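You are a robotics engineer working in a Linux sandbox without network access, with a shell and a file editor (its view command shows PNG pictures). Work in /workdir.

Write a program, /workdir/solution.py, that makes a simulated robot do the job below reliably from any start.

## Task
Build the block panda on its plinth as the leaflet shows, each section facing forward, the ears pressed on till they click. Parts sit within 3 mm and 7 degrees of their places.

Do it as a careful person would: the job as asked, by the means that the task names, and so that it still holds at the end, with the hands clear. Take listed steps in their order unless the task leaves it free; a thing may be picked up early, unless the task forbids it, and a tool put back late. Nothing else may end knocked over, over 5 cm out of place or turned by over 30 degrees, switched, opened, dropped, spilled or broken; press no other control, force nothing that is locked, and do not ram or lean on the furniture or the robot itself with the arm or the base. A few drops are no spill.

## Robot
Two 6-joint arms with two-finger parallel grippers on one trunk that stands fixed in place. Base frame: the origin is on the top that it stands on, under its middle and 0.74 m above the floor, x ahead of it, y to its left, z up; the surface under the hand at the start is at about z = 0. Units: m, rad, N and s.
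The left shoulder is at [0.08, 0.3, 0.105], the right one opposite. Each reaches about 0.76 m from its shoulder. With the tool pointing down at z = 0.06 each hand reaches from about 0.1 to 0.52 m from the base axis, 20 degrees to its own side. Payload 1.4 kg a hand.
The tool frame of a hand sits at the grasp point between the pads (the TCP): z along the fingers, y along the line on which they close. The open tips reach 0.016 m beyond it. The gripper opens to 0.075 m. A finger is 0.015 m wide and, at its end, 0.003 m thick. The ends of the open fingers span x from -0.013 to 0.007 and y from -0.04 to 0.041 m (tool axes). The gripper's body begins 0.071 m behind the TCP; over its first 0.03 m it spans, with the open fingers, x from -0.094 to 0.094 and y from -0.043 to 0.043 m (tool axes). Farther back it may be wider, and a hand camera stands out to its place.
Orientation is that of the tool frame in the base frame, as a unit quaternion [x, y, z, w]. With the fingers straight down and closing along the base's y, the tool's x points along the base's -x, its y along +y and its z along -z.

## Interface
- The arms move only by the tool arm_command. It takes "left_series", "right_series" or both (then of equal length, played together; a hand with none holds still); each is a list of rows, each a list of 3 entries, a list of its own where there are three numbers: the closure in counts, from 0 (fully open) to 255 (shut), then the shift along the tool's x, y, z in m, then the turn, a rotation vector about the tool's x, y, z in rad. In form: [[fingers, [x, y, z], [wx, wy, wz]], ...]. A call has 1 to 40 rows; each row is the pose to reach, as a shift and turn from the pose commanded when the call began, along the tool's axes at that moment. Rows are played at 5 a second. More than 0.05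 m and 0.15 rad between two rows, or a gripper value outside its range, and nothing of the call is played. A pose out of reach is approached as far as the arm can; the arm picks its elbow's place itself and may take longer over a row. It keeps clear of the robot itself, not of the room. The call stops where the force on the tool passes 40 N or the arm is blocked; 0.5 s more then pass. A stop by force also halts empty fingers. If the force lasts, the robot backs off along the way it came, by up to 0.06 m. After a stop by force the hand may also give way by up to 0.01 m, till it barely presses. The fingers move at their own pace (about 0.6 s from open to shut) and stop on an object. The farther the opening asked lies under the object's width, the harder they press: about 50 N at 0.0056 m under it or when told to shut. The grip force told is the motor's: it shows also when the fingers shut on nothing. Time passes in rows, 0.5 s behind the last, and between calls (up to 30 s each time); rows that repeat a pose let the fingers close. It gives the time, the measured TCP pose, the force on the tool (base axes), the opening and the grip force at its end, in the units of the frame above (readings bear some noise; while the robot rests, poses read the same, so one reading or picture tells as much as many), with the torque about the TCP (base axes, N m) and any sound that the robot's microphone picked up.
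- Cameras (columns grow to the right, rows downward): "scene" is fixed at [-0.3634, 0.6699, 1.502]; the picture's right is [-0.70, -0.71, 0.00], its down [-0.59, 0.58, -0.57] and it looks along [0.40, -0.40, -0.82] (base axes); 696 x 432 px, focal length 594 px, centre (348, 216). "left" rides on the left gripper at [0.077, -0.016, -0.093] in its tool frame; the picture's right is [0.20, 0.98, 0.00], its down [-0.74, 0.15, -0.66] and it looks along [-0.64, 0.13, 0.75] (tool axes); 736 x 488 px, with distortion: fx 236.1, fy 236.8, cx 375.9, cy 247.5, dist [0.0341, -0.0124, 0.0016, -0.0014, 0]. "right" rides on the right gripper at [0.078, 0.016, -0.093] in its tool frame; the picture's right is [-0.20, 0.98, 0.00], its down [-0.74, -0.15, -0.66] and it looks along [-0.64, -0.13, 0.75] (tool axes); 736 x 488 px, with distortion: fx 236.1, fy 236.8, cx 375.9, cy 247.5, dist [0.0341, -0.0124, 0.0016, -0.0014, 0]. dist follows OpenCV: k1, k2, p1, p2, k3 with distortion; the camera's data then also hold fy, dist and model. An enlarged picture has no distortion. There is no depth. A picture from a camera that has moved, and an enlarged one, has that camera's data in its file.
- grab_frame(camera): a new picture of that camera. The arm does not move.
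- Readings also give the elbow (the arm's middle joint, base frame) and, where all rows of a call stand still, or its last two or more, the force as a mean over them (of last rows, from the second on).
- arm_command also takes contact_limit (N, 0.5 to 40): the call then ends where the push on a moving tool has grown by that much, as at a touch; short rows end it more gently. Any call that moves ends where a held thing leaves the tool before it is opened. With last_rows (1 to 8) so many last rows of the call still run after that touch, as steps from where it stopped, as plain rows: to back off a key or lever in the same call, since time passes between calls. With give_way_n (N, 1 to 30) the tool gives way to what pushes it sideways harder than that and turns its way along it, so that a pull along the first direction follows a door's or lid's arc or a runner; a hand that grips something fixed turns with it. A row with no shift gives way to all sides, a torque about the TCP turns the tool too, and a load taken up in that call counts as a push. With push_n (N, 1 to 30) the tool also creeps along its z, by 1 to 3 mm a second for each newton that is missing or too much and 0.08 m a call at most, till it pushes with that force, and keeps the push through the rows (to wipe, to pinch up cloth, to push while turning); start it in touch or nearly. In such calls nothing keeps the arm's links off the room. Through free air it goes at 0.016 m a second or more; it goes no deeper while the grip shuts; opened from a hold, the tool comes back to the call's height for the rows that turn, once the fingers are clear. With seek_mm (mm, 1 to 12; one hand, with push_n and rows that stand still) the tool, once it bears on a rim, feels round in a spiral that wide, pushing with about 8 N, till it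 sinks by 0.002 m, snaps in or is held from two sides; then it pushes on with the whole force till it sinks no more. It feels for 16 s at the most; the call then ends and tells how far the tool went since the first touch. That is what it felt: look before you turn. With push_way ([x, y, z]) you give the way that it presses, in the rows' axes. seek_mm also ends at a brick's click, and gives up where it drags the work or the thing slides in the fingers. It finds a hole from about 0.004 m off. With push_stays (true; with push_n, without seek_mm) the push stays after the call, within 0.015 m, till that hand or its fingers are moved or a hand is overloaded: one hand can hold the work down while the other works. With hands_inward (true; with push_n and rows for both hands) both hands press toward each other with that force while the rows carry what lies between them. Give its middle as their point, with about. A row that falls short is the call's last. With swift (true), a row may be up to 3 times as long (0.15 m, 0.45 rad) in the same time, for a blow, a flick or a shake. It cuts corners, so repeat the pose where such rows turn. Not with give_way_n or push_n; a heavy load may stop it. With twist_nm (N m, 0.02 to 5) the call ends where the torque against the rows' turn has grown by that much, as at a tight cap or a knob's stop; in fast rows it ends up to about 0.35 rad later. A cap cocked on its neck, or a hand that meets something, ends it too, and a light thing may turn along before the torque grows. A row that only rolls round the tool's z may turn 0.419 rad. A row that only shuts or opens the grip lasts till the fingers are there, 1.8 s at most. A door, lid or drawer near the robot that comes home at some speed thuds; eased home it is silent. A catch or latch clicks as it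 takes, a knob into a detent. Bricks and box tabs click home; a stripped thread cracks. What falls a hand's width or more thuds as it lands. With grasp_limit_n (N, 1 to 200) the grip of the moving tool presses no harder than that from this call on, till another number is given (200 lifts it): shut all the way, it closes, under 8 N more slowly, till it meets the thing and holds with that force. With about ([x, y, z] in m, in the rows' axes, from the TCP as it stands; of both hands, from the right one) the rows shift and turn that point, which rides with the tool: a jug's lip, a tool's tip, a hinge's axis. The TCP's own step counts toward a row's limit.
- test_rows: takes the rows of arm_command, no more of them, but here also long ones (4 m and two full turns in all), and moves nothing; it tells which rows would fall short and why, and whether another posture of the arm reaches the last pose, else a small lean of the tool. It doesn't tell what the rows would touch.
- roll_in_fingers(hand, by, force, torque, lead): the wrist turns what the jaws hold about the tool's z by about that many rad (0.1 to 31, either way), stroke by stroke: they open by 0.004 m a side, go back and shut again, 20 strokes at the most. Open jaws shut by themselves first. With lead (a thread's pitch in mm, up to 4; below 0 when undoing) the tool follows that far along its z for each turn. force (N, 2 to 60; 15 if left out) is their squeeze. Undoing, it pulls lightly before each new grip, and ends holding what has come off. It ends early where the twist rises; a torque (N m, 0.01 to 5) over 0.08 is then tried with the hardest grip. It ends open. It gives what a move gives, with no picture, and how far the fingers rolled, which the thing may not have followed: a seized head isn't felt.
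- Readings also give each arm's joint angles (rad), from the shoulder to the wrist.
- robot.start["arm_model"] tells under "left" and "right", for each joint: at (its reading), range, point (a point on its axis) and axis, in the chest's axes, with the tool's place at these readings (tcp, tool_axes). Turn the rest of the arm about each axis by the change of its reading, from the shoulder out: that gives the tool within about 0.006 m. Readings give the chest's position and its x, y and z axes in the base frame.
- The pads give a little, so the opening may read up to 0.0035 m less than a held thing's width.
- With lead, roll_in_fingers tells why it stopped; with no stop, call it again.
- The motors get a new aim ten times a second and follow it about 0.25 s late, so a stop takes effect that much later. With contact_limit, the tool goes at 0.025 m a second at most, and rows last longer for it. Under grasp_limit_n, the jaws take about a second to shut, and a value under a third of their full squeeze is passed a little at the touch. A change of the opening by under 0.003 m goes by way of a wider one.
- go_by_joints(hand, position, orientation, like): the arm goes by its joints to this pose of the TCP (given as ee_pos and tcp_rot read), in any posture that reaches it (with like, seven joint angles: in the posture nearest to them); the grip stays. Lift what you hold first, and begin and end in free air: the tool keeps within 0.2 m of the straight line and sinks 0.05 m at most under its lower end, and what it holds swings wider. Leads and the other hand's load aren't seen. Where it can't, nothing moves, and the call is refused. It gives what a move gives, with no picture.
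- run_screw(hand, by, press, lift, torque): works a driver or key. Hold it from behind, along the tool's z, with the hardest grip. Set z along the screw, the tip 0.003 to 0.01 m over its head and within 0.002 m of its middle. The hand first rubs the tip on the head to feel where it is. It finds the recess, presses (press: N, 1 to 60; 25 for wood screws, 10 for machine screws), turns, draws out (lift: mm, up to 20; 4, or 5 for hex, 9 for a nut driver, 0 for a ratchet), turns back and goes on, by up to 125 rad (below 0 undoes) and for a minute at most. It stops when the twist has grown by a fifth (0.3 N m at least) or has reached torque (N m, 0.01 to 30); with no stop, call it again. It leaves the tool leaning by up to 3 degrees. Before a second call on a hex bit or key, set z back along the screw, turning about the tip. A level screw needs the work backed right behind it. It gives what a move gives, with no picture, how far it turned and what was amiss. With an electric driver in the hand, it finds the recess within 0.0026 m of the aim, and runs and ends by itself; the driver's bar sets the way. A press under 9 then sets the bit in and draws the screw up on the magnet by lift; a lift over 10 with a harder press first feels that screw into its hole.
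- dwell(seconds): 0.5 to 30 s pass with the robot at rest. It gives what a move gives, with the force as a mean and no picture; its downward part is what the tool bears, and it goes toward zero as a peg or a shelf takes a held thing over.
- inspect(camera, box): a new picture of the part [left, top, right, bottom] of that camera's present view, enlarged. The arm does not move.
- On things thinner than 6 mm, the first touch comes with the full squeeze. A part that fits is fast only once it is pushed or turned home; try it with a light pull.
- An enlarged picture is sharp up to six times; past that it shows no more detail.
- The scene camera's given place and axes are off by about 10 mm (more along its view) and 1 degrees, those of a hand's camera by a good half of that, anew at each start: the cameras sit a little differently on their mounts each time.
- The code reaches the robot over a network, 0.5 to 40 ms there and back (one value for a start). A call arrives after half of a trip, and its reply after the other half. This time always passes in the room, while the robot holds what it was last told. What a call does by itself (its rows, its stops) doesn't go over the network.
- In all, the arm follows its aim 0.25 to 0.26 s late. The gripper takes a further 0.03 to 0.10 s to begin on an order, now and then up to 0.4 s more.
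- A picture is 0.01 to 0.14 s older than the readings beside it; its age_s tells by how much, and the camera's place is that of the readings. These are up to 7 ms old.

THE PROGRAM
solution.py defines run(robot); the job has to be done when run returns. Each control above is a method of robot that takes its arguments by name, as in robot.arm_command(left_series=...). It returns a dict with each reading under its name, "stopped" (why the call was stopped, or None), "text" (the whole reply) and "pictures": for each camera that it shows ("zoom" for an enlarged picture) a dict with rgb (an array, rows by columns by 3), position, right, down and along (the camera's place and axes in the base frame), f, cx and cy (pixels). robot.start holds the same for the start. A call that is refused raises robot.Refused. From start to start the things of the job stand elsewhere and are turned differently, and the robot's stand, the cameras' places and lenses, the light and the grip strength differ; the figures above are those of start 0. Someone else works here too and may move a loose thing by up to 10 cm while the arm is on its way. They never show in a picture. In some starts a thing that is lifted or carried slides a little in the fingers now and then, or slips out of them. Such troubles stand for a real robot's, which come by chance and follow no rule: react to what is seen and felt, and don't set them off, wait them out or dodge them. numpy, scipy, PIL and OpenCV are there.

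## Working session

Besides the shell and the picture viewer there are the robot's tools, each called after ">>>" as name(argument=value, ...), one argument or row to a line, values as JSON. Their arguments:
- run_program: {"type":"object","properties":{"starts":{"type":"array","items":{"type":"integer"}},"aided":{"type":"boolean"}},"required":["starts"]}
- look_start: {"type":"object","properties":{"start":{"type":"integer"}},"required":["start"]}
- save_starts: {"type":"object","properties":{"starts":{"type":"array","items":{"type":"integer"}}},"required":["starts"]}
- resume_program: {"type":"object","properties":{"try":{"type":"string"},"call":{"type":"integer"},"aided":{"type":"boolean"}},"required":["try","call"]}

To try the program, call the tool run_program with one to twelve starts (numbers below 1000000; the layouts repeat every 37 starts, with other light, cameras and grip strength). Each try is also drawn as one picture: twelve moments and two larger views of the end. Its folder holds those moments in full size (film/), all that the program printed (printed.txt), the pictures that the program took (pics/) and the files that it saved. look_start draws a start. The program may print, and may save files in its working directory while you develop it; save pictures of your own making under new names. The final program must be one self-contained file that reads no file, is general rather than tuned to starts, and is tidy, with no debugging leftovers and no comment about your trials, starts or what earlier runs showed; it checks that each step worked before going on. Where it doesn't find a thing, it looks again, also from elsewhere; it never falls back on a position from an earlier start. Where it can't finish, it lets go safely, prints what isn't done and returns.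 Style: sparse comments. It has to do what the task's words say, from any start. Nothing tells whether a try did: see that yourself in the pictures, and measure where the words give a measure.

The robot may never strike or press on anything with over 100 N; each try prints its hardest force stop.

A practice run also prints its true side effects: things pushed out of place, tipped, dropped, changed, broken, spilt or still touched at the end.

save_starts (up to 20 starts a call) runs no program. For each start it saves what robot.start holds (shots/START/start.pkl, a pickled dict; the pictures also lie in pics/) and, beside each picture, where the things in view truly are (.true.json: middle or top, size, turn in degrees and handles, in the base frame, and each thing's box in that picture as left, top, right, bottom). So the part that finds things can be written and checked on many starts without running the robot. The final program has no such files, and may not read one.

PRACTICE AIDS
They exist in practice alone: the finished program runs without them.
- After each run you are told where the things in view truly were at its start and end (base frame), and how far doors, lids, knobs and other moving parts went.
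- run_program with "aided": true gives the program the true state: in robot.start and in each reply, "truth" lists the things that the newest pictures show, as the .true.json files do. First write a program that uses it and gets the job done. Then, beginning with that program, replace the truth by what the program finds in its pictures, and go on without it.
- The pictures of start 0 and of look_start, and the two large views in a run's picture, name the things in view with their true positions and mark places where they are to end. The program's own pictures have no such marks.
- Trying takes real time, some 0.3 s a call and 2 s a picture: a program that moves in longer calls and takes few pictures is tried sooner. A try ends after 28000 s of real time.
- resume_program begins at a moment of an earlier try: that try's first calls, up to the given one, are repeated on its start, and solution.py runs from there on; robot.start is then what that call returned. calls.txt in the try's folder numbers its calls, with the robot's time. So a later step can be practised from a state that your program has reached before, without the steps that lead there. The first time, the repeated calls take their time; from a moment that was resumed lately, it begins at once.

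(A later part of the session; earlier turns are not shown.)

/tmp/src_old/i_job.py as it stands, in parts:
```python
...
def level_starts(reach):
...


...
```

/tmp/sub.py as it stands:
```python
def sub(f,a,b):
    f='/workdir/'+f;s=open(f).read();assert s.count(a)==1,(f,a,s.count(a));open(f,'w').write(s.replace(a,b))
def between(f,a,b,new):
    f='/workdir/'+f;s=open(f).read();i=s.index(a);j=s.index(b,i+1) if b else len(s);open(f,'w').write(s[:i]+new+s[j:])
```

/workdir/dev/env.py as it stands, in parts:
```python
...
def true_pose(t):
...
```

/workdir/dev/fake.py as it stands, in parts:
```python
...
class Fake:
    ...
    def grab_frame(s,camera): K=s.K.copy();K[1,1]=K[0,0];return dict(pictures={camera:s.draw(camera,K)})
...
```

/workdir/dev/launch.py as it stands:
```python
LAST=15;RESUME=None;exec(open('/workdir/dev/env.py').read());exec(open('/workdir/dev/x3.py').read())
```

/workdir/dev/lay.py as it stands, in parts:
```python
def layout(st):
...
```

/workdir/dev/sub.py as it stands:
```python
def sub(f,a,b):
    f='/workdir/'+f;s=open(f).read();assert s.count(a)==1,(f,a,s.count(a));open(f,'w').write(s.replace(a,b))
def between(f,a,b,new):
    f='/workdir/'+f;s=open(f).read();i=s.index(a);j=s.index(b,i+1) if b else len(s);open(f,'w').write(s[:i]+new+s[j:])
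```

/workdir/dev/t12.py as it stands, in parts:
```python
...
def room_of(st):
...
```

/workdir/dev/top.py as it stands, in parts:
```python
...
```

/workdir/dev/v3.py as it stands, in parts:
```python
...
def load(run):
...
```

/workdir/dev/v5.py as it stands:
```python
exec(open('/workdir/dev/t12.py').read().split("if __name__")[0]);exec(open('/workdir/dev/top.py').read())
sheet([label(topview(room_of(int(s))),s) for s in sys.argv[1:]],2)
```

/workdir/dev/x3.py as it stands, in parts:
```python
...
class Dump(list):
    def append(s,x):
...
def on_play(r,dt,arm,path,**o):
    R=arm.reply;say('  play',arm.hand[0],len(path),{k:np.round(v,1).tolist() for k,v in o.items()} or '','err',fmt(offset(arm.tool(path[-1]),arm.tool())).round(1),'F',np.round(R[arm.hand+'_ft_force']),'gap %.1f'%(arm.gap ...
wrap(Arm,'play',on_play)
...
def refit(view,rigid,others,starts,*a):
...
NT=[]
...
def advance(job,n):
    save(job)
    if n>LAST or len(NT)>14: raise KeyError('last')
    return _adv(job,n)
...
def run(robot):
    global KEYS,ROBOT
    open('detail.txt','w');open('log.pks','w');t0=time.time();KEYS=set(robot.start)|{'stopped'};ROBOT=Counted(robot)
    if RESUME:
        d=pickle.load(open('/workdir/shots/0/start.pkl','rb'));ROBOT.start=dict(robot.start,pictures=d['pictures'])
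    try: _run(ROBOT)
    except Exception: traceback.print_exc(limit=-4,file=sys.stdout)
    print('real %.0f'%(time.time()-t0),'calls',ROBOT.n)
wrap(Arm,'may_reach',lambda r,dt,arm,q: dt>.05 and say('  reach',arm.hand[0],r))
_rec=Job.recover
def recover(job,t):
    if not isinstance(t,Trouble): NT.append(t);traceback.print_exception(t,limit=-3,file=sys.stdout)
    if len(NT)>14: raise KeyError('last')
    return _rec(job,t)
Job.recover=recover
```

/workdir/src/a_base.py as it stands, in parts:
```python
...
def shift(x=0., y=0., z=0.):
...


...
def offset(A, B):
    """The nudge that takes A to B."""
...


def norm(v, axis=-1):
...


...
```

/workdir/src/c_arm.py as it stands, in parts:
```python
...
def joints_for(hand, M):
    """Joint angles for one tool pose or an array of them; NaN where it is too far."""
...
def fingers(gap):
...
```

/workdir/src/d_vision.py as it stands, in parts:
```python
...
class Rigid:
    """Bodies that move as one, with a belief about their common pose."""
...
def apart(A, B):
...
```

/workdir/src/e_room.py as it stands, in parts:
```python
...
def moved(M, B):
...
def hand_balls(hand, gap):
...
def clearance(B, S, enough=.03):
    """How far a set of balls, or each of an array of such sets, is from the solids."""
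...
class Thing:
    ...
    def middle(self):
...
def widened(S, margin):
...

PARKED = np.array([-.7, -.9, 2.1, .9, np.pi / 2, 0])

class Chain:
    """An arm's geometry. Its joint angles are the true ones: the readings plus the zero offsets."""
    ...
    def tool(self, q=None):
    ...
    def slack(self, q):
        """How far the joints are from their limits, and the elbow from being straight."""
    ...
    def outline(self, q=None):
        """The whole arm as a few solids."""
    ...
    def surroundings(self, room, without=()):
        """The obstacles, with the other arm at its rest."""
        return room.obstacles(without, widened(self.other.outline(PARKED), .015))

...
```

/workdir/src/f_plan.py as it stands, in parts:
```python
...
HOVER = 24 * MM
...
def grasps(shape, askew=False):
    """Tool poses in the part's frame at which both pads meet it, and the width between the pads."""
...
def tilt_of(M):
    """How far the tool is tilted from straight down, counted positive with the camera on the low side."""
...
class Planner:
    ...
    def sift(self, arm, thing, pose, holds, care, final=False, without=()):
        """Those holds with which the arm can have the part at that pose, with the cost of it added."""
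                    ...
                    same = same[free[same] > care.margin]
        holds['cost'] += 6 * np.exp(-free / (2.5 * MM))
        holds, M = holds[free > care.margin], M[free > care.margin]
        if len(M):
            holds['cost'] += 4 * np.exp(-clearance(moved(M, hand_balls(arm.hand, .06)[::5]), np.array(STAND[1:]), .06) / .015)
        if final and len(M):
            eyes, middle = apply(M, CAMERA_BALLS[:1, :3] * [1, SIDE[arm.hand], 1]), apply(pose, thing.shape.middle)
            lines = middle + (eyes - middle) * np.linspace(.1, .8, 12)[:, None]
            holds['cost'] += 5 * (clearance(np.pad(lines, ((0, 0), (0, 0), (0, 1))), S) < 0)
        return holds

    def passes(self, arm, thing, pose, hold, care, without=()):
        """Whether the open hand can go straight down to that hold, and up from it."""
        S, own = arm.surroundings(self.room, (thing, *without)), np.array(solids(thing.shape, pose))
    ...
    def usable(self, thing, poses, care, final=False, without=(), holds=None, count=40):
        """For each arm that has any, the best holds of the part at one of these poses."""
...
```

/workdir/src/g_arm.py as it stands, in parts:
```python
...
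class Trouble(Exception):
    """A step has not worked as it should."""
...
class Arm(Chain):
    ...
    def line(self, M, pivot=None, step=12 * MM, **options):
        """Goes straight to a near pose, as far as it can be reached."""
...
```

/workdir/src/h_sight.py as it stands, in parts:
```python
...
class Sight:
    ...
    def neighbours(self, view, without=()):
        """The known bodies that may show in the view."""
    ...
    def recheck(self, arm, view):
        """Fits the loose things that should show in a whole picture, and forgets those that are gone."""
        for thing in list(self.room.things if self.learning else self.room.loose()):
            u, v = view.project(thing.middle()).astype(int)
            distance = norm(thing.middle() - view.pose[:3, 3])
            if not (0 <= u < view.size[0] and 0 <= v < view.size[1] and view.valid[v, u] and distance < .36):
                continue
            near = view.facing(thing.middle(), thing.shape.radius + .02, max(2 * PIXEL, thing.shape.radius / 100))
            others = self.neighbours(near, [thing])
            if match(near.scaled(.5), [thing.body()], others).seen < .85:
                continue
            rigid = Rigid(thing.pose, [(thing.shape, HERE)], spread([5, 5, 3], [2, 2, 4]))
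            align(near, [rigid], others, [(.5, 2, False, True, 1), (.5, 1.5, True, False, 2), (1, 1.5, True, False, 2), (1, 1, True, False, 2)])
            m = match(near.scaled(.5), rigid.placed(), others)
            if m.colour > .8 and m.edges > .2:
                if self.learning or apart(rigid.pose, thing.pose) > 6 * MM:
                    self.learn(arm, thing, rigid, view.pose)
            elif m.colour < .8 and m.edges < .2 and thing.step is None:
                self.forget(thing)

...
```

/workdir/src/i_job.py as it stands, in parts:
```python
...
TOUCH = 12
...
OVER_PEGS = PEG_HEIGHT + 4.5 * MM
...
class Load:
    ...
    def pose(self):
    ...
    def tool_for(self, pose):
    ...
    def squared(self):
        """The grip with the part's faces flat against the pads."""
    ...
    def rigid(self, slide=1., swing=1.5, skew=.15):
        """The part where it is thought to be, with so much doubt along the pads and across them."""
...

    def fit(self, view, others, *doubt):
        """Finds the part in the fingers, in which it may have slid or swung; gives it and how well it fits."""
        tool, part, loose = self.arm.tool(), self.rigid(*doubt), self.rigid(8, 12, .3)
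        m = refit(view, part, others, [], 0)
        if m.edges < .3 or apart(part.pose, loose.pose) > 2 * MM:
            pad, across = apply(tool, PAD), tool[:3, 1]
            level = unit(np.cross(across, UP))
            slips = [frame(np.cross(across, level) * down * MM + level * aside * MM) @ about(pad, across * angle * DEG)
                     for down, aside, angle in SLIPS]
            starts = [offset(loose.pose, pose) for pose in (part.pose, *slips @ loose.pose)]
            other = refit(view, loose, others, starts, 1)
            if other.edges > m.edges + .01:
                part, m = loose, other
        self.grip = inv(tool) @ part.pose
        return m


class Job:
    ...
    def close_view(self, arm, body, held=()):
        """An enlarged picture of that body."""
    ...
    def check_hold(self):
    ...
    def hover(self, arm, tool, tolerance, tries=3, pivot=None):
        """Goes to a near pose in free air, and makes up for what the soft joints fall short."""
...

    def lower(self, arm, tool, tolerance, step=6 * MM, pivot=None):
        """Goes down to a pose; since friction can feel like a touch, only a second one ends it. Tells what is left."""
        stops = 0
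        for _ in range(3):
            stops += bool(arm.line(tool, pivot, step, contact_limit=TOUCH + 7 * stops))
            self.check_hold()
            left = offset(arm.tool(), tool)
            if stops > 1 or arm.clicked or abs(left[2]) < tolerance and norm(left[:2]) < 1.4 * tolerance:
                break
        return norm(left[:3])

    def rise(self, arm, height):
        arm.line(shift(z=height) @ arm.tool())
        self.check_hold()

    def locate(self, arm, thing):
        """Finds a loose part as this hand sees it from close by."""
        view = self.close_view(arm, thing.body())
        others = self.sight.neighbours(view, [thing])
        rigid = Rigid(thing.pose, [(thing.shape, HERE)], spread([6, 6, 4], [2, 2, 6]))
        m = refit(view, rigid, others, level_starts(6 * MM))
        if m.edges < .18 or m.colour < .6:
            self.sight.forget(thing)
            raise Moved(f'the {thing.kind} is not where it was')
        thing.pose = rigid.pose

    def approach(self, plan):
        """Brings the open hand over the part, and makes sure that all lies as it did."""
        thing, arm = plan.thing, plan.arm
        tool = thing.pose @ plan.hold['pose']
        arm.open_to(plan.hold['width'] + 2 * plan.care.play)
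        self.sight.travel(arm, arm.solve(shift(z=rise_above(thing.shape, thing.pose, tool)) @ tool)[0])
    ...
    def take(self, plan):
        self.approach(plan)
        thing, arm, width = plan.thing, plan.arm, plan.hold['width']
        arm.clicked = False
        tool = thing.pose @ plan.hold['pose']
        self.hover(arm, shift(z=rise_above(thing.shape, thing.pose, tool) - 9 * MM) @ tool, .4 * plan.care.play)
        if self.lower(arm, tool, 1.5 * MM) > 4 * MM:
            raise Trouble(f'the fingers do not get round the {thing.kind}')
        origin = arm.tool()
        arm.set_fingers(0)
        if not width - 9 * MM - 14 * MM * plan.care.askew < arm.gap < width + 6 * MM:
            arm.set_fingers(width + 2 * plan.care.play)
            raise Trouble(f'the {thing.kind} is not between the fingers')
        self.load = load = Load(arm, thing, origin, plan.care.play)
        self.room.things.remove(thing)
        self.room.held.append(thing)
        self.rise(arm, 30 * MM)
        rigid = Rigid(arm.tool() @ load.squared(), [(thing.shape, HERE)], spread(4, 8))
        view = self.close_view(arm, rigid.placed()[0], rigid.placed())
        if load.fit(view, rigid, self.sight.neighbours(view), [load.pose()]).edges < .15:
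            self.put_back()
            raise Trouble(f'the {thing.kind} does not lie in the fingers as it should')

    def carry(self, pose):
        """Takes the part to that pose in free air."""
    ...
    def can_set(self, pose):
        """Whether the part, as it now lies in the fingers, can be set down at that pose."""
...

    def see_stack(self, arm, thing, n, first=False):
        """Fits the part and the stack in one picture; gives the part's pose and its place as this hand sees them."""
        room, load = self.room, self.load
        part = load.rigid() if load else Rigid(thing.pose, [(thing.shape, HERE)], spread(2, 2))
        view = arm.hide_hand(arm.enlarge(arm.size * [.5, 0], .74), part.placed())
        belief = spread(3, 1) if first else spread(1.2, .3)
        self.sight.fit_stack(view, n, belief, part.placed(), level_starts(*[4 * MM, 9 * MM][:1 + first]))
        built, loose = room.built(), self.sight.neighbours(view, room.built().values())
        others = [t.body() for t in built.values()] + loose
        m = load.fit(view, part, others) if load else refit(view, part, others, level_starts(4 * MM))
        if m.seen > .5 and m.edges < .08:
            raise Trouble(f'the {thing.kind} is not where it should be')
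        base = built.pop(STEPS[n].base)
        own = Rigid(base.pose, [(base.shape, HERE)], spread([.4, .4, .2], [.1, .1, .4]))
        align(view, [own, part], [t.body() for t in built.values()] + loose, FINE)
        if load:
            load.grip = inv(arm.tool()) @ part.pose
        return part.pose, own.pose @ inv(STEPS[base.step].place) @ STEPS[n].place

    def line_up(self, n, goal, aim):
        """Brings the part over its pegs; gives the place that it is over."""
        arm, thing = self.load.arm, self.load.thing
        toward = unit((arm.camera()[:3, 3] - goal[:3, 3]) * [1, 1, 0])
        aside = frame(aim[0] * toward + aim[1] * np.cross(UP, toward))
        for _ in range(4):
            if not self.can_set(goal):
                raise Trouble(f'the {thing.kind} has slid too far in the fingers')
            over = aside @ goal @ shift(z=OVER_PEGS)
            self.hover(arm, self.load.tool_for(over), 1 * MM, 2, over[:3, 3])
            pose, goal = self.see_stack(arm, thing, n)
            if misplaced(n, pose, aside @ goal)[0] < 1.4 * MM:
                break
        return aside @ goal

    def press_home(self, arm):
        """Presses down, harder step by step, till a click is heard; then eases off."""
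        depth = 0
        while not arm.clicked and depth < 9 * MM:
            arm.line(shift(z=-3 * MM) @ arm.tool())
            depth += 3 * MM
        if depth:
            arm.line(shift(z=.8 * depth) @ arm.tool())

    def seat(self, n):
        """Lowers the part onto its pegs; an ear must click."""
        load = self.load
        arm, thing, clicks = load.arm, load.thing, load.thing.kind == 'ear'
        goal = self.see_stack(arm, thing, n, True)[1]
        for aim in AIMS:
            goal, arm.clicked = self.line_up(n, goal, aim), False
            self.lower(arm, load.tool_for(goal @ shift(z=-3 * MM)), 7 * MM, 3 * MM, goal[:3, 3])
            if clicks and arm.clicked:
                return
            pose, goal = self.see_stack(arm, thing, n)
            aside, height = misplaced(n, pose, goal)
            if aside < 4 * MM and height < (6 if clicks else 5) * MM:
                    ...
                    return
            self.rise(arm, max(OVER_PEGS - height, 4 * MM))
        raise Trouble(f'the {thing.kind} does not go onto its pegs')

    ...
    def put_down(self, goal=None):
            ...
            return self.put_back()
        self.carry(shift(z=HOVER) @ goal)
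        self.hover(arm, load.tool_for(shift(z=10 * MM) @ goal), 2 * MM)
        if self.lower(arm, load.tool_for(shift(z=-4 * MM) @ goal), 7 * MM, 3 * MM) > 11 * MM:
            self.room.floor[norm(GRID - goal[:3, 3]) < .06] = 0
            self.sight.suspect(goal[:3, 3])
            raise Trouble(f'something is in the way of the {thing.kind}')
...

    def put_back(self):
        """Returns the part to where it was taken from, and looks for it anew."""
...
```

View /workdir/m.png

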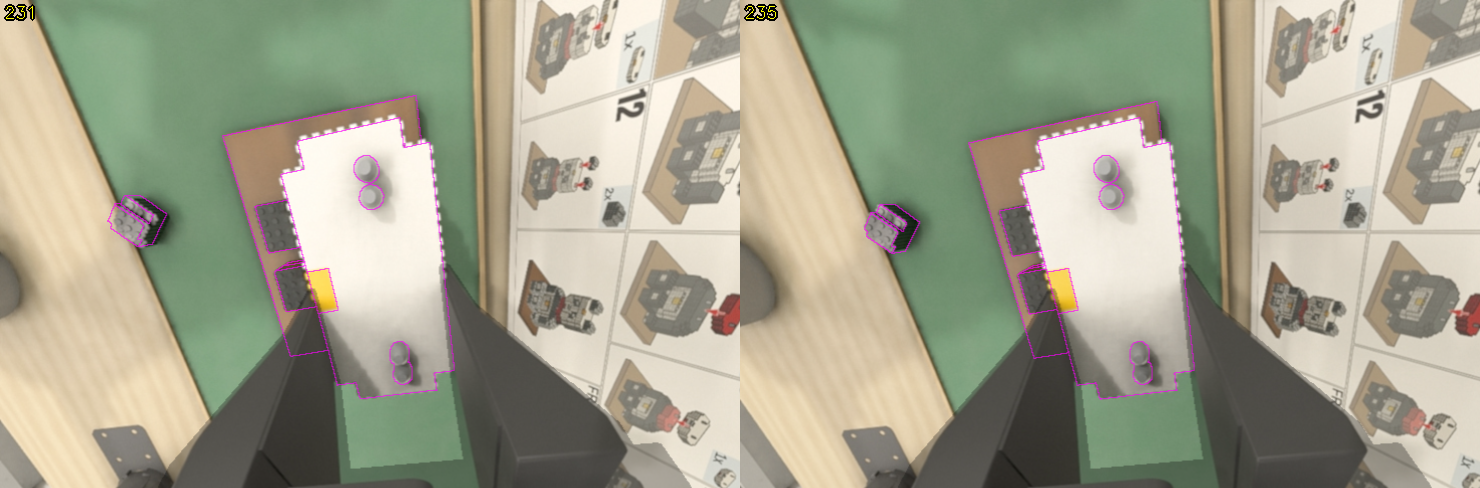

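```bash
cd /workdir; cat > /tmp/e1.py <<'EOF'
exec(open('/workdir/dev/sub.py').read())
J='src/i_job.py'
sub(J,"self.rigid(*doubt), self.rigid(8, 12, .3)","self.rigid(slide, swing, skew), self.rigid(8, 12, max(skew, .3))")
sub(J,"def fit(self, view, others, *doubt):","def fit(self, view, others, slide=1., swing=1.5, skew=.15):")
sub(J,"swung; gives it and how well it fits.","swung; tells how well it fits.")
between(J,'    def lower(self','    def locate(','''    def lower(self, arm, tool, tolerance, step=6 * MM, pivot=None):
        """Goes down to a pose, and gives the nudge that is left. Friction can feel like a touch, so only a second
        one ends it. What the hand falls short builds up as strain, which is eased off if the way is blocked."""
        stops = strain = 0
        for _ in range(3):
            stopped = arm.line(tool, pivot, step, contact_limit=TOUCH + 7 * stops)
            self.check_hold()
            left = offset(tool, arm.tool())
            stops, strain = stops + bool(stopped), 0 if stopped else strain + left[2]
            if strain > 7 * MM and left[2] > 4 * MM:
                arm.line(shift(z=strain - 3 * MM) @ arm.tool())
                break
            if stops > 1 or arm.clicked or abs(left[2]) < tolerance and norm(left[:2]) < 1.4 * tolerance:
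                break
        return left[:3]

    def rise(self, arm, height):
        goal = shift(z=height) @ arm.tool()
        for limit in ({}, {'contact_limit': 20}, {'contact_limit': 20}):
            stopped = arm.line(goal, **limit)
            self.check_hold()
            if stopped or goal[2, 3] - arm.tool()[2, 3] < 3 * MM + height / 8:
                break

    def see_load(self, *doubt):
        """Looks how the part lies in the fingers."""
        body = self.load.thing.shape, self.load.pose()
        view = self.close_view(self.load.arm, body, [body])
        return self.load.fit(view, self.sight.neighbours(view), *doubt)

''')
sub(J,"if self.lower(arm, tool, 1.5 * MM) > 4 * MM:","if norm(self.lower(arm, tool, 1.5 * MM)) > 4.5 * MM:")
between(J,"        rigid = Rigid(arm.tool() @ load.squared()","            self.put_back()","""        load.grip = load.squared()
        if self.see_load(3, 4, 5 if plan.care.askew else .6).edges < .15:
""")
sub(J,"""        m = load.fit(view, part, others) if load else refit(view, part, others, level_starts(4 * MM))
""","""        m = load.fit(view, others) if load else refit(view, part, others, level_starts(4 * MM))
        part = load.rigid() if load else part
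""")
sub(J,"""depth < 9 * MM:
            arm.line(shift(z=-3 * MM) @ arm.tool())
            depth += 3 * MM""","""depth < 15 * MM:
            arm.line(shift(z=-4 * MM) @ arm.tool())
            depth += 4 * MM""")
sub(J,"max(OVER_PEGS - height, 4 * MM)","max(OVER_PEGS - height, 6 * MM)")
sub(J,"""        self.carry(shift(z=HOVER) @ goal)
        self.hover(arm, load.tool_for(shift(z=10 * MM) @ goal), 2 * MM)
        if self.lower(arm, load.tool_for(shift(z=-4 * MM) @ goal), 7 * MM, 3 * MM) > 11 * MM:""","""        self.carry(shift(z=HOVER) @ goal)
        self.see_load()
        self.check_reach(goal)
        self.hover(arm, load.tool_for(shift(z=12 * MM) @ goal), 2 * MM)
        if self.lower(arm, load.tool_for(shift(z=-4 * MM) @ goal), 7 * MM, 3 * MM)[2] > 13 * MM:""")
sub(J,"""            if not self.can_set(goal):
                raise Trouble(f'the {thing.kind} has slid too far in the fingers')
""","""            self.check_reach(goal)
""")
sub(J,"""    def see_stack(self""","""    def check_reach(self, pose):
        if not self.can_set(pose):
            raise Trouble(f'the {self.load.thing.kind} has slid too far in the fingers')

    def see_stack(self""")
sub('src/e_room.py',"PARKED = np.array([-.7, -.9, 2.1, .9, np.pi / 2, 0])","PARKED = np.array([-.85, -.15, 1.65, .75, np.pi / 2, 0])")
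sub('src/e_room.py',"widened(self.other.outline(PARKED), .015)","widened(self.other.outline(PARKED), .025)")
sub('src/f_plan.py',"""            holds['cost'] += 5 * (clearance(np.pad(lines, ((0, 0), (0, 0), (0, 1))), S) < 0)
""","""            holds['cost'] += 5 * (clearance(np.pad(lines, ((0, 0), (0, 0), (0, 1))), S) < 0)
            if thing.shape.radius > .04 and pose[2, 3] > .09 and care.lean < 8 * DEG:
                # Seen from straight above, a wide part hides the one that it goes on.
                holds = holds[norm((eyes - middle)[:, 0, :2]) > .42 * norm((eyes - middle)[:, 0])]
""")
sub('src/h_sight.py',"""view.valid[v, u] and distance < .36):
                continue
""","""view.valid[v, u] and distance < .36):
                continue
            steep = view.pose[2, 3] - thing.middle()[2] > .45 * distance
""")
sub('src/h_sight.py',"""            if m.colour > .8 and m.edges > .2:
                if self.learning""","""            if m.colour > .8 and m.edges > .2 and steep:
                if self.learning""")
sub('src/h_sight.py',"elif m.colour < .8 and m.edges < .2 and","elif m.colour < (.8 if steep else .4) and m.edges < .2 and")
sub('dev/x3.py',"if n>LAST or len(NT)>14","if n>LAST or len(NT)>30")
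sub('dev/x3.py',"    if len(NT)>14: raise","    if len(NT)>30: raise")
sub('dev/x3.py',"if k not in KEYS and","if k not in KEYS and 'so far' not in k and")
EOF
python /tmp/e1.py; ls runs/020_start9 runs/020_start9/film | head -40; cat runs/020_start9/printed.txt | cut -c1-200; sed -n 1,60p dev/f1.py | head -80
```

```text
runs/020_start9:
calls.txt
detail.txt
film
film.png
log.pks
pics
printed.txt
solution.py
state115.pkl
state134.pkl
state153.pkl
state174.pkl
state193.pkl
state213.pkl
state233.pkl
state259.pkl
state279.pkl
state299.pkl
state318.pkl
state339.pkl
state359.pkl
state461.pkl
state480.pkl
state501.pkl
state75.pkl
state97.pkl

runs/020_start9/film:
00_0s.png
01_42s.png
02_69s.png
03_112s.png
04_160s.png
05_230s.png
06_291s.png
07_408s.png
08_570s.png
09_752s.png
10_836s.png
n 16 max err [11.9 13.9  2.2  0.7  0.5  1.4] bad []
survey views 18 real 206
Step 13: the head does not go onto its pegs.
The panda is built.
real 2018 calls 521
exec(open('/workdir/solution.py').read());exec(open('/workdir/dev/fake.py').read())
st=int(sys.argv[1]);os.makedirs(f'/tmp/f_start{st}',exist_ok=True);os.chdir(f'/tmp/f_start{st}');R=Fake(st,int(sys.argv[2]) if sys.argv[2:] else 0);t0=time.time();run(R)
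print([(R.off[h]/DEG).round(1) for h in HANDS],R.t,R.calls,time.time()-t0)
```

```bash
cd /workdir; cat dev/lay.py | head -20; python -c "
import json,glob
f=glob.glob('/workdir/shots/5/**/*scene*.true.json',recursive=True)[0];d=json.load(open(f));print(type(d),len(d));print(d[:2] if type(d)==list else {k:str(v)[:400] for k,v in d.items()})"
cat > /tmp/e1.py <<'EOF'
exec(open('/workdir/dev/sub.py').read())
sub('dev/x3.py',"""    print('real %.0f'%(time.time()-t0),'calls',ROBOT.n)
""","""    print('real %.0f'%(time.time()-t0),'calls',ROBOT.n)
    T=robot.grab_frame(camera='scene').get('truth')
    if T: pickle.dump(T,open('end.pkl','wb'));print(judge(T))
def judge(T):
    T=[true_pose(t) for t in T if t['name'] in NAMES];P=next(M for k,M in T if k=='plinth');got={0:P};out=[]
    for n,s in enumerate(STEPS[1:],1):
        C=[M@W for k,M in T if k==s.kind for W in [HERE]+[HALF_TURN]*(k in SYMMETRIC)]
        if not C or s.base not in got: out.append(s.kind+' ?');continue
        M=got[n]=min(C,key=lambda M:apart(P@s.place,M));a=offset(P@s.place,M);b=offset(got[s.base]@inv(STEPS[s.base].place)@s.place,M)
        out.append('%s %.1f/%.0f (%.1f/%.0f)'%(s.kind[:3],norm(a[:3])/MM,abs(a[5])/DEG,norm(b[:3])/MM,abs(b[5])/DEG))
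    return ' '.join(out)
""")
EOF
python /tmp/e1.py; (timeout 560 python dev/f1.py 9 > /tmp/o1 2>&1 & timeout 560 python dev/f1.py 5 > /tmp/o2 2>&1; wait); tail -n 12 /tmp/o1 /tmp/o2 | cut -c1-250
```

```text
def layout(st):
    L={}
    for f in sorted(glob.glob(f'/workdir/shots/{st}/pics/*.true.json')):
        for t in json.load(open(f))['things']: L[(t['name'],tuple(t['centre'][:2]))]=t
    return list(L.values())
<class 'dict'> 2
{'time_s': '0.0', 'things': "[{'name': 'weighted plinth', 'centre': [0.365, -0.095, 0.022], 'size': [0.19, 0.15, 0.025], 'yaw': -90.0, 'tilt': 0, 'foot_top_z': [0.009, 0.034], 'box': [312, 138, 416, 221]}, {'name': 'hip section', 'centre': [0.392, 0.109, 0.026], 'size': [0.08, 0.04, 0.033], 'yaw': 77.0, 'tilt': 0, 'foot_top_z': [0.009, 0.042], 'box': [274, 204, 308, 233]}, {'name': 'belly section', 'centre': [0.231, -0.115, 0"}
==> /tmp/o1 <==
Step 2: there is no way to take the belly.
Not done, because there is no way to take the belly. Not put on: belly, arm, arm, leg, leg, foot, foot, shoulder, scarf, snout, eyes, head, ear, ear.
real 314 calls 610
Traceback (most recent call last):
  File "/workdir/dev/f1.py", line 2, in <module>
    st=int(sys.argv[1]);os.makedirs(f'/tmp/f_start{st}',exist_ok=True);os.chdir(f'/tmp/f_start{st}');R=Fake(st,int(sys.argv[2]) if sys.argv[2:] else 0);t0=time.time();run(R)
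                                                                                                                                                                       ~~~^^^
  File "<string>", line 54, in run
  File "<string>", line 28, in grab_frame
  File "<string>", line 19, in draw
  File "<string>", line 17, in tool
KeyError: 'scene'

==> /tmp/o2 <==
```

```bash
cd /workdir; sed -i "s/T=robot.grab_frame(camera='scene').get('truth')/T='truth' in robot.start and robot.grab_frame(camera='scene').get('truth')/" dev/x3.py; cat dev/t12.py; grep "^PLAN" runs/020_start9/detail.txt | head -4; python -c "
exec(open('/workdir/dev/env.py').read());exec(open('/workdir/dev/lay.py').read())
for t in layout(9): print(t['name'],t['centre'],t['yaw'])" | grep "belly\|hip"; grep -c . /tmp/f_start5/detail.txt; grep "STATE\|TROUBLE" /tmp/f_start5/detail.txt | tail -5
```

```text
exec(open('/workdir/dev/env.py').read());exec(open('/workdir/dev/lay.py').read())
def room_of(st):
    L=layout(st);room=Room();room.floor[:]=1
    room.things=[Thing(*true_pose(t)) for t in L if t['name'] in NAMES]
    best=None
    for x in (.345,.295):
        for y in np.arange(-.145,.31,.05):
            room.mat=shift(x,y);e=sum(abs(apply(t.pose,t.shape.corners)[:,2].min()-room.level(t.middle()))>.004 for t in room.things)+abs(y-room.things[0].pose[1,3])*3+abs(x+.02-room.things[0].pose[0,3])*3
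            if best is None or e<best[0]: best=(e,x,y)
    room.plinth=room.things[0];room.plinth.step=0;room.mat=shift(*best[1:]);room.leaflet=shift(best[1]+.19,best[2])
    if st in (2,9): room.leaflet=shift(.535,{2:-.025,9:-.07}[st])
    for t in room.things: t.pose[2,3]+=(room.level(t.middle()) if t.step is None else .009)-apply(t.pose,t.shape.corners)[:,2].min()
    return room
Chain.may_reach=lambda s,q: s.clear(q,.06,np.array(STAND[1:]))>0
if __name__=='__main__':
  rng=np.random.default_rng(int(sys.argv[1]))
  for st in map(int,sys.argv[2:] or range(20)):
    room=room_of(st);arms=[Chain(h) for h in HANDS];P=Planner(room,arms);pl=room.things[0];out=[];t0=time.time()
    for a,b in zip(arms,arms[::-1]): a.other=b;a.offsets=rng.normal(size=6)*2*DEG*(sys.argv[1]!='0')
    for n,s in enumerate(STEPS[1:],1):
        goal=pl.pose@s.place;res='';c=[t for t in room.things if t.kind==s.kind and t.step is None]
        if not c: room.things.append(Thing(s.kind,goal));room.things[-1].step=n;out.append('none');continue
        for _ in range(5):
            m=p=P.next_move(c,[goal]+[goal@HALF_TURN]*(s.kind in SYMMETRIC))
            if not m: t=c[0];res+='FAIL'+str(t.middle().round(2));break
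            t=p.thing;final=p.final;a=p.arm;res+='*'*CARES.index(p.care)+('' if t in c else '('+t.kind+')')+a.hand[0]
            tool=t.pose@p.hold['pose'];q=a.solve(shift(z=rise_above(t.shape,t.pose,tool))@tool)[0]
            r=P.route(a,q,p.hold['width']+2*p.care.play);res+='!' if r is None else str(len(r))
            a.q=a.solve(shift(z=.02)@tool)[0]
            q=a.solve(frame(apply(frame(R=goal[:3,:3]),s.aside)*final+[0,0,HOVER])@p.goal@p.hold['pose'])[0]
            r=None if q is None else P.route(a,q,p.hold['width'],moved(inv(p.hold['pose']),part_balls(t.shape)),[t]);res+='!' if r is None else str(len(r))
            t.pose=p.goal;tool=t.pose@p.hold['pose'];a.q=a.solve(shift(z=rise_above(t.shape,t.pose,tool))@tool)[0]
            r=P.route(a,PARKED,p.hold['width']+2*p.care.play);res+='!' if r is None else '';a.q=PARKED
            if final: break
        t.pose=goal;t.step=n;out.append(res)
    print('%2d'%st,' '.join(out),round(time.time()-t0,1),flush=True)
PLAN 0.2s ('hip', 'right', True, 0, 40, 'tilt', 24, 24)
PLAN 3.1s ('belly', 'right', False, 4, 52, 'tilt', 7, 8)
PLAN 0.1s ('belly', 'right', True, 0, 48, 'tilt', 18, 18)
PLAN 0.5s ('arm', 'left', True, 0, 32, 'tilt', 24, 24)
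hip section [0.25, 0.13, 0.026] -90.0
belly section [0.617, -0.37, 0.02] 107.0
2319
TROUBLE the foot is not to be found
STATE call 1801 built 8 t 3766 3775
TROUBLE the foot is not to be found
STATE call 1925 built 8 t 4047 4030
TROUBLE the foot is not to be found
```

```bash
cd /workdir; grep -v "play\|travel\|reach" /tmp/f_start5/detail.txt | cut -c1-170 | grep -n "TROUBLE\|FORGET\|PLAN" | head -30;  cat dev/fake.py | head -70; python dev/v5.py 9
```

```text
46:PLAN 0.1s ('hip', 'right', True, 0, 40, 'tilt', 30, 30)
63:PLAN 0.1s ('belly', 'right', True, 0, 48, 'tilt', 18, 18)
80:PLAN 0.4s ('arm', 'right', True, 0, 32, 'tilt', 0, 0)
85:TROUBLE a part has been moved
87:PLAN 0.3s ('arm', 'right', True, 0, 32, 'tilt', 30, 30)
104:PLAN 0.2s ('arm', 'right', True, 0, 32, 'tilt', 30, 30)
121:PLAN 0.2s ('leg', 'right', True, 0, 32, 'tilt', 18, 18)
138:PLAN 0.1s ('leg', 'right', True, 0, 32, 'tilt', 18, 18)
155:PLAN 2.1s ('foot', 'right', False, 2, 34, 'tilt', 43, 43)
163:PLAN 0.2s ('foot', 'right', True, 0, 32, 'tilt', 18, 18)
183:TROUBLE the foot is not to be found
186:TROUBLE the foot is not to be found
189:TROUBLE the foot is not to be found
192:TROUBLE the foot is not to be found
195:TROUBLE the foot is not to be found
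198:TROUBLE the foot is not to be found
201:TROUBLE the foot is not to be found
204:TROUBLE the foot is not to be found
207:TROUBLE the foot is not to be found
210:TROUBLE the foot is not to be found
213:TROUBLE the foot is not to be found
216:TROUBLE the foot is not to be found
219:TROUBLE the foot is not to be found
222:TROUBLE the foot is not to be found
"""A kinematic stand-in robot, only to shake out the program's logic offline."""
exec(open('/workdir/dev/t12.py').read().split("if __name__")[0].replace("exec(open('/workdir/dev/env.py').read());",""))
RGB={WHITE:(215,208,190),BLACK:(52,53,49),RED:(175,55,45),YELLOW:(200,150,30),GREY:(130,126,118),BROWN:(122,88,60),MAT:(72,100,72),WOOD:(178,155,118),OTHER:(190,190,185)}
def box_shape(lo,hi,col):
    s=Shape();ring=np.array([[lo[0],lo[1]],[hi[0],lo[1]],[hi[0],hi[1]],[lo[0],hi[1]]]);s.boxes.append([lo,hi]);s.add(np.c_[ring,[hi[2]]*4],col,0,(9,9,0))
    for k in range(4): s.add(upright_quad(ring[k],ring[(k+1)%4],lo[2],hi[2]),col,2+k,(9,9,0))
    return s.finish()
del Chain.may_reach
class Fake:
    def test_rows(s,**k): return dict(text="")
    class Refused(Exception): pass
    def __init__(s,st,seed=0):
        s.rng=rng=np.random.default_rng(seed);s.room=room_of(st);s.start=d=pickle.load(open(f'/workdir/shots/{st}/start.pkl','rb'));s.t=0;s.calls=0
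        s.q={h:np.delete(d[h+'_joint angles'],2) for h in HANDS};s.off={h:rng.normal(size=6)*2*DEG for h in HANDS};s.gap=dict.fromkeys(HANDS,.075);s.held={}
        s.mount={h:nudge(inv(links(h,s.q[h])[-1])@pic_view(d['pictures'][h]).pose,rng.normal(size=6)*[.003,.003,.003,.008,.008,.008]) for h in HANDS}
        s.K=pic_view(d['pictures']['left']).K;s.leaf=[(box_shape((0,y,z),(.005,y+.042,z+.03),WHITE),s.room.leaflet@turn(1,LEAFLET_LEAN)) for y in np.arange(-.21,.2,.042) for z in np.arange(0,.29,.03)];s.hook=None;s.worst=1
    def tool(s,h): return links(h,s.q[h]+s.off[h])[-1]
    def draw(s,h,K,R=np.eye(3)):
        v=View(np.zeros((488,736,3),np.float32),K,s.tool(h)@s.mount[h]@frame(R=R));px=np.moveaxis(np.indices((488,736))[::-1],0,-1)
        g=v.on_level(px,.009);im=np.empty((488,736,3),np.float32);im[:]=RGB[WOOD];im[(abs(apply(inv(s.room.mat),g))[...,:2]<MAT_SIZE[:2]/2).all(2)]=RGB[MAT];im[(g[...,0]<-.08)|(g[...,0]>.74)]=RGB[OTHER]
        im[v.cover([solid(s.room.leaflet@turn(1,LEAFLET_LEAN),(0,-.21,0),(.004,.21,.3))])]=RGB[WHITE]
        d=Drawing(v,[t.body() for t in s.room.things]+[(f,s.tool(h)@M) for f,M in fingers(s.gap[h])],True,2)
        tab=np.float32([np.array(RGB[c])*(1 if k==0 or k==26 else .55+.37*((k*7)%11)/11) for c,k in zip(d.colour,d.kind)])[d.group][d.face]
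        a=cv2.resize(np.float32(d.face>0),(736,488),interpolation=cv2.INTER_AREA)[...,None];tab[d.face==0]=0
        im=im*(1-a)+cv2.resize(tab,(736,488),interpolation=cv2.INTER_AREA);im=smooth(im,.7)+s.rng.standard_normal(im.shape,np.float32)*2
        s.calls+=1
        return dict(rgb=np.clip(im,0,255).astype(np.uint8),f=K[0,0],cx=K[0,2],cy=K[1,2])
    def grab_frame(s,camera): K=s.K.copy();K[1,1]=K[0,0];return dict(pictures={camera:s.draw(camera,K)})
    def inspect(s,camera,box):
        k=736/(box[2]-box[0]);K=np.array([[s.K[0,0]*k,0,(s.K[0,2]-box[0])*k],[0,s.K[0,0]*k,(s.K[1,2]-box[1])*k],[0,0,1]]);return dict(pictures={'zoom':s.draw(camera,K)})
    def reply(s,stopped=None):
        r=dict(stopped=stopped,time=s.t,text='');s.calls+=1
        for h in HANDS: r.update({h+'_joint angles':np.insert(s.q[h],2,0),h+'_finger_gap':s.gap[h],h+'_ft_force':[0,0,0],h+'_finger_force':50.*(h in s.held)})
        return r
    def dwell(s,seconds): s.t+=seconds;return s.reply()
    def arm_command(s,left_series=None,right_series=None,**o):
        h,rows=('left',left_series) if left_series else ('right',right_series);A=links(h,s.q[h])[-1];last=HERE;assert 0<len(rows)<=40
        if s.hook: s.hook(s)
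        for c,p,w in rows:
            M=frame(p,rot(w));d=offset(last,M);last=M;s.t+=.2
            if norm(d[:3])>.05 or norm(d[3:])>.15: raise s.Refused(str(d))
            q=joints_for(h,A@M)
            if np.isfinite(q).all(): s.q[h]=np.clip(q,JOINT_LOW,JOINT_HIGH)
            want=.075*(1-c/255);T=s.tool(h)
            if h in s.held:
                t,G=s.held[h];t.pose=T@G
                if 'contact_limit' in o:
                    B=moved(t.pose,balls(skin(t.shape.lo+[.008,.008,0],t.shape.hi-[.008,.008,0],.008),0));S=np.array([x for u in s.room.things if u is not t for x in solids(u.shape,u.pose)[:len(u.shape.boxes)]]+mat_solids(s.room.mat)+STAND[:1]);e=clearance(B,S)-.0005*0
                    if e<-.0005:
                        s.q[h]=joints_for(h,shift(z=-e-.0005)@T)-s.off[h];t.pose=s.tool(h)@G;r=s.reply('contact');r.update({'heard':'snap'} if t.kind=='ear' else {});return r
                if want>s.gap[h]: 
                    del s.held[h];t.pose=frame(t.middle())@turn(2,heading(t.pose))@frame(-t.shape.middle) if t.upright() else t.pose
            if h not in s.held:
                if want<s.gap[h]-.001:
                    for t in s.room.things:
                        a,b=spans(t.shape,(inv(t.pose)@T)[None],PAD[None]);a,b=a[0,0],b[0,0]
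                        if -s.gap[h]/2-.002<a<b<s.gap[h]/2+.002 and b-a>want:
                            t.pose=frame(-T[:3,1]*(a+b)/2)@t.pose;s.held[h]=t,inv(T)@t.pose;want=b-a
                s.gap[h]=want
            B=moved(T,hand_balls(h,s.gap[h]));e=clearance(B,s.room.obstacles([t for t,_ in s.held.values()]))
            if e<-.003 and e<s.worst-.002: s.worst=e;print('  FAKE touch %.1f'%(e/MM),h,T[:3,3].round(3))
        s.t+=.5
        return s.reply()
```

View /workdir/m.png

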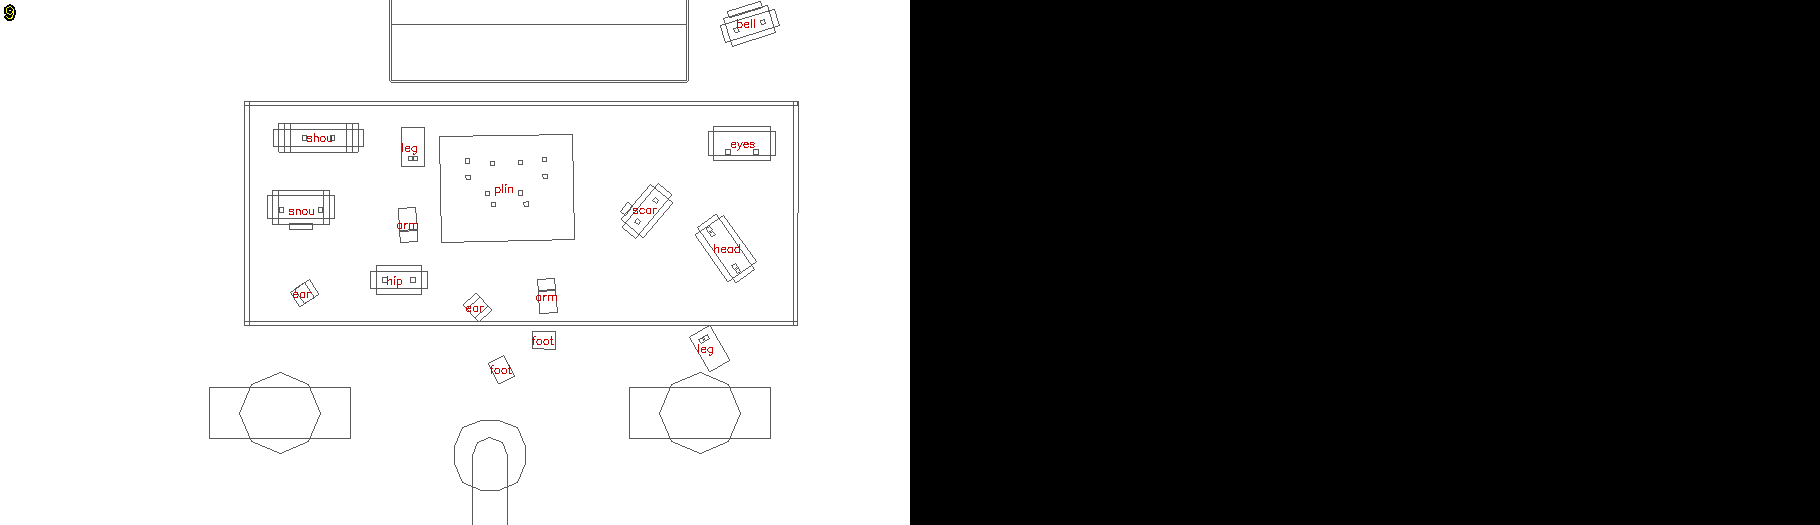

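```bash
cd /workdir; cat > dev/t16.py <<'EOF'
exec(open('/workdir/dev/t12.py').read().split("if __name__")[0])
room=room_of(9);t=next(t for t in room.things if t.kind=='belly');arms=[Chain(h) for h in HANDS];P=Planner(room,arms)
for a,b in zip(arms,arms[::-1]): a.other=b
a=arms[1];rng=np.random.default_rng(0)
for trial in range(8):
    a.offsets=rng.normal(size=6)*2*DEG*(trial>0);out=[]
    for care in CARES:
        H=grasps(t.shape,care.askew);M=t.pose@H['pose'];k=(abs(M[:,2,1])<.6)&(M[:,2,2]<-.3);M=M[k]
        sl=np.minimum(*[a.slack(joints_for('right',shift(z=z)@M)) for z in (.006,HOVER)])
        s=P.sift(a,t,t.pose,H,care);u=P.usable(t,[t.pose],care)
        out.append((int((sl>3*DEG).sum()),len(s),len(u.get(a,[]))))
    print(out)
EOF
python dev/t16.py
```

```text
[(407, 9, 0), (407, 9, 0), (1694, 8, 4), (407, 9, 0), (1694, 22, 10)]
[(407, 9, 0), (407, 9, 0), (1690, 8, 4), (407, 9, 0), (1690, 22, 10)]
[(407, 9, 0), (407, 9, 0), (1713, 8, 4), (407, 9, 0), (1713, 22, 10)]
[(407, 9, 0), (407, 9, 0), (1672, 8, 4), (407, 9, 0), (1672, 22, 10)]
[(407, 9, 0), (407, 9, 0), (1680, 8, 4), (407, 9, 0), (1680, 22, 10)]
[(407, 9, 0), (407, 9, 0), (1670, 8, 4), (407, 9, 0), (1670, 22, 10)]
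[(401, 9, 0), (401, 9, 0), (1581, 8, 4), (401, 9, 0), (1581, 21, 9)]
[(401, 9, 0), (401, 9, 0), (1549, 8, 4), (401, 9, 0), (1549, 21, 9)]
```

```bash
cd /workdir; cat >> dev/t16.py <<'EOF'
a.offsets=np.zeros(6);care=CARES[2];H=grasps(t.shape,True);M=t.pose@H['pose'];k=(abs(M[:,2,1])<.6)&(M[:,2,2]<-.3);M=M[k];H=H[k];print(len(M))
sl=np.minimum(*[a.slack(joints_for('right',shift(z=z)@M)) for z in (.006,HOVER)]);M=M[sl>3*DEG];H=H[sl>3*DEG]
S=a.surroundings(room,[t]);B=moved(M,hand_balls('right',.058))
C=np.array([clearance(B,s[None]) for s in S])
for s,c in zip(S,C):
    if (c<.0015).any(): print(s[9:15].round(2),(c<.0015).mean().round(2))
print(np.percentile(tilt_of(M)/DEG,[0,10,50,90,100]).round())
ok=C[0]>.0015;print(ok.sum());print(np.c_[tilt_of(M)/DEG,M[:,:3,2],M[:,:3,0],C.min(0)/MM][ok][np.argsort(-C.min(0)[ok])][:25].round(2))
EOF
sed -i 's/range(8)/range(0)/' dev/t16.py; python dev/t16.py
```

```text
10576
[ 0.   0.  -0.5  2.   2.   0.5] 0.89
[ 0.5  -0.04  0.01  0.    0.4   0.01] 0.02
[ 0.6  -0.07  0.13  0.    0.21  0.15] 0.93
[ 0.63 -0.07  0.    0.1   0.21  0.  ] 0.55
[ 0.67 -0.07  0.08  0.06  0.21  0.08] 0.73
[-72. -54.  26.  66.  72.]
179
[[26.41  0.42 -0.22 -0.88 -0.53  0.73 -0.44  7.1 ]
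 [25.52  0.37 -0.24 -0.9  -0.59  0.69 -0.43  6.13]
 [25.49  0.36 -0.26 -0.89 -0.52  0.74 -0.43  5.69]
 [37.34  0.49 -0.37 -0.79 -0.53  0.59 -0.6   5.54]
 [24.97  0.33 -0.27 -0.9  -0.56  0.71 -0.42  3.71]
 [ 0.88  0.24  0.06 -0.97  0.18 -0.98 -0.01  2.58]
 [31.99  0.45 -0.32 -0.83 -0.42  0.74 -0.52  2.2 ]
 [25.77  0.38 -0.24 -0.89 -0.56  0.71 -0.43  2.06]
 [34.6   0.38 -0.43 -0.82 -0.65  0.51 -0.57  0.38]
 [34.57  0.37 -0.44 -0.82 -0.64  0.52 -0.56 -0.38]
 [36.09  0.41 -0.43 -0.81 -0.55  0.59 -0.59 -2.53]
 [37.14  0.45 -0.41 -0.79 -0.48  0.64 -0.6  -2.86]
 [42.3   0.49 -0.46 -0.74 -0.51  0.53 -0.67 -3.37]
 [41.39  0.47 -0.46 -0.75 -0.57  0.48 -0.66 -3.86]
 [-1.24  0.33  0.08 -0.94 -0.18  0.98  0.02 -4.21]
 [36.7   0.43 -0.42 -0.8  -0.51  0.62 -0.6  -4.47]
 [ 1.11  0.24  0.05 -0.97  0.14 -0.99 -0.02 -4.56]
 [36.05  0.27 -0.53 -0.8  -0.18  0.79 -0.58 -4.62]
 [47.49  0.52 -0.52 -0.68 -0.51  0.45 -0.74 -4.9 ]
 [40.48  0.4  -0.51 -0.76 -0.59  0.49 -0.65 -5.22]
 [36.72  0.4  -0.45 -0.8  -0.43  0.68 -0.6  -5.63]
 [35.92  0.42 -0.41 -0.81 -0.59  0.56 -0.59 -6.03]
 [41.82  0.26 -0.62 -0.74 -0.1   0.74 -0.66 -6.2 ]
 [49.3   0.56 -0.51 -0.65 -0.39  0.53 -0.75 -6.32]
 [41.36  0.41 -0.52 -0.75 -0.52  0.54 -0.66 -6.94]]
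```

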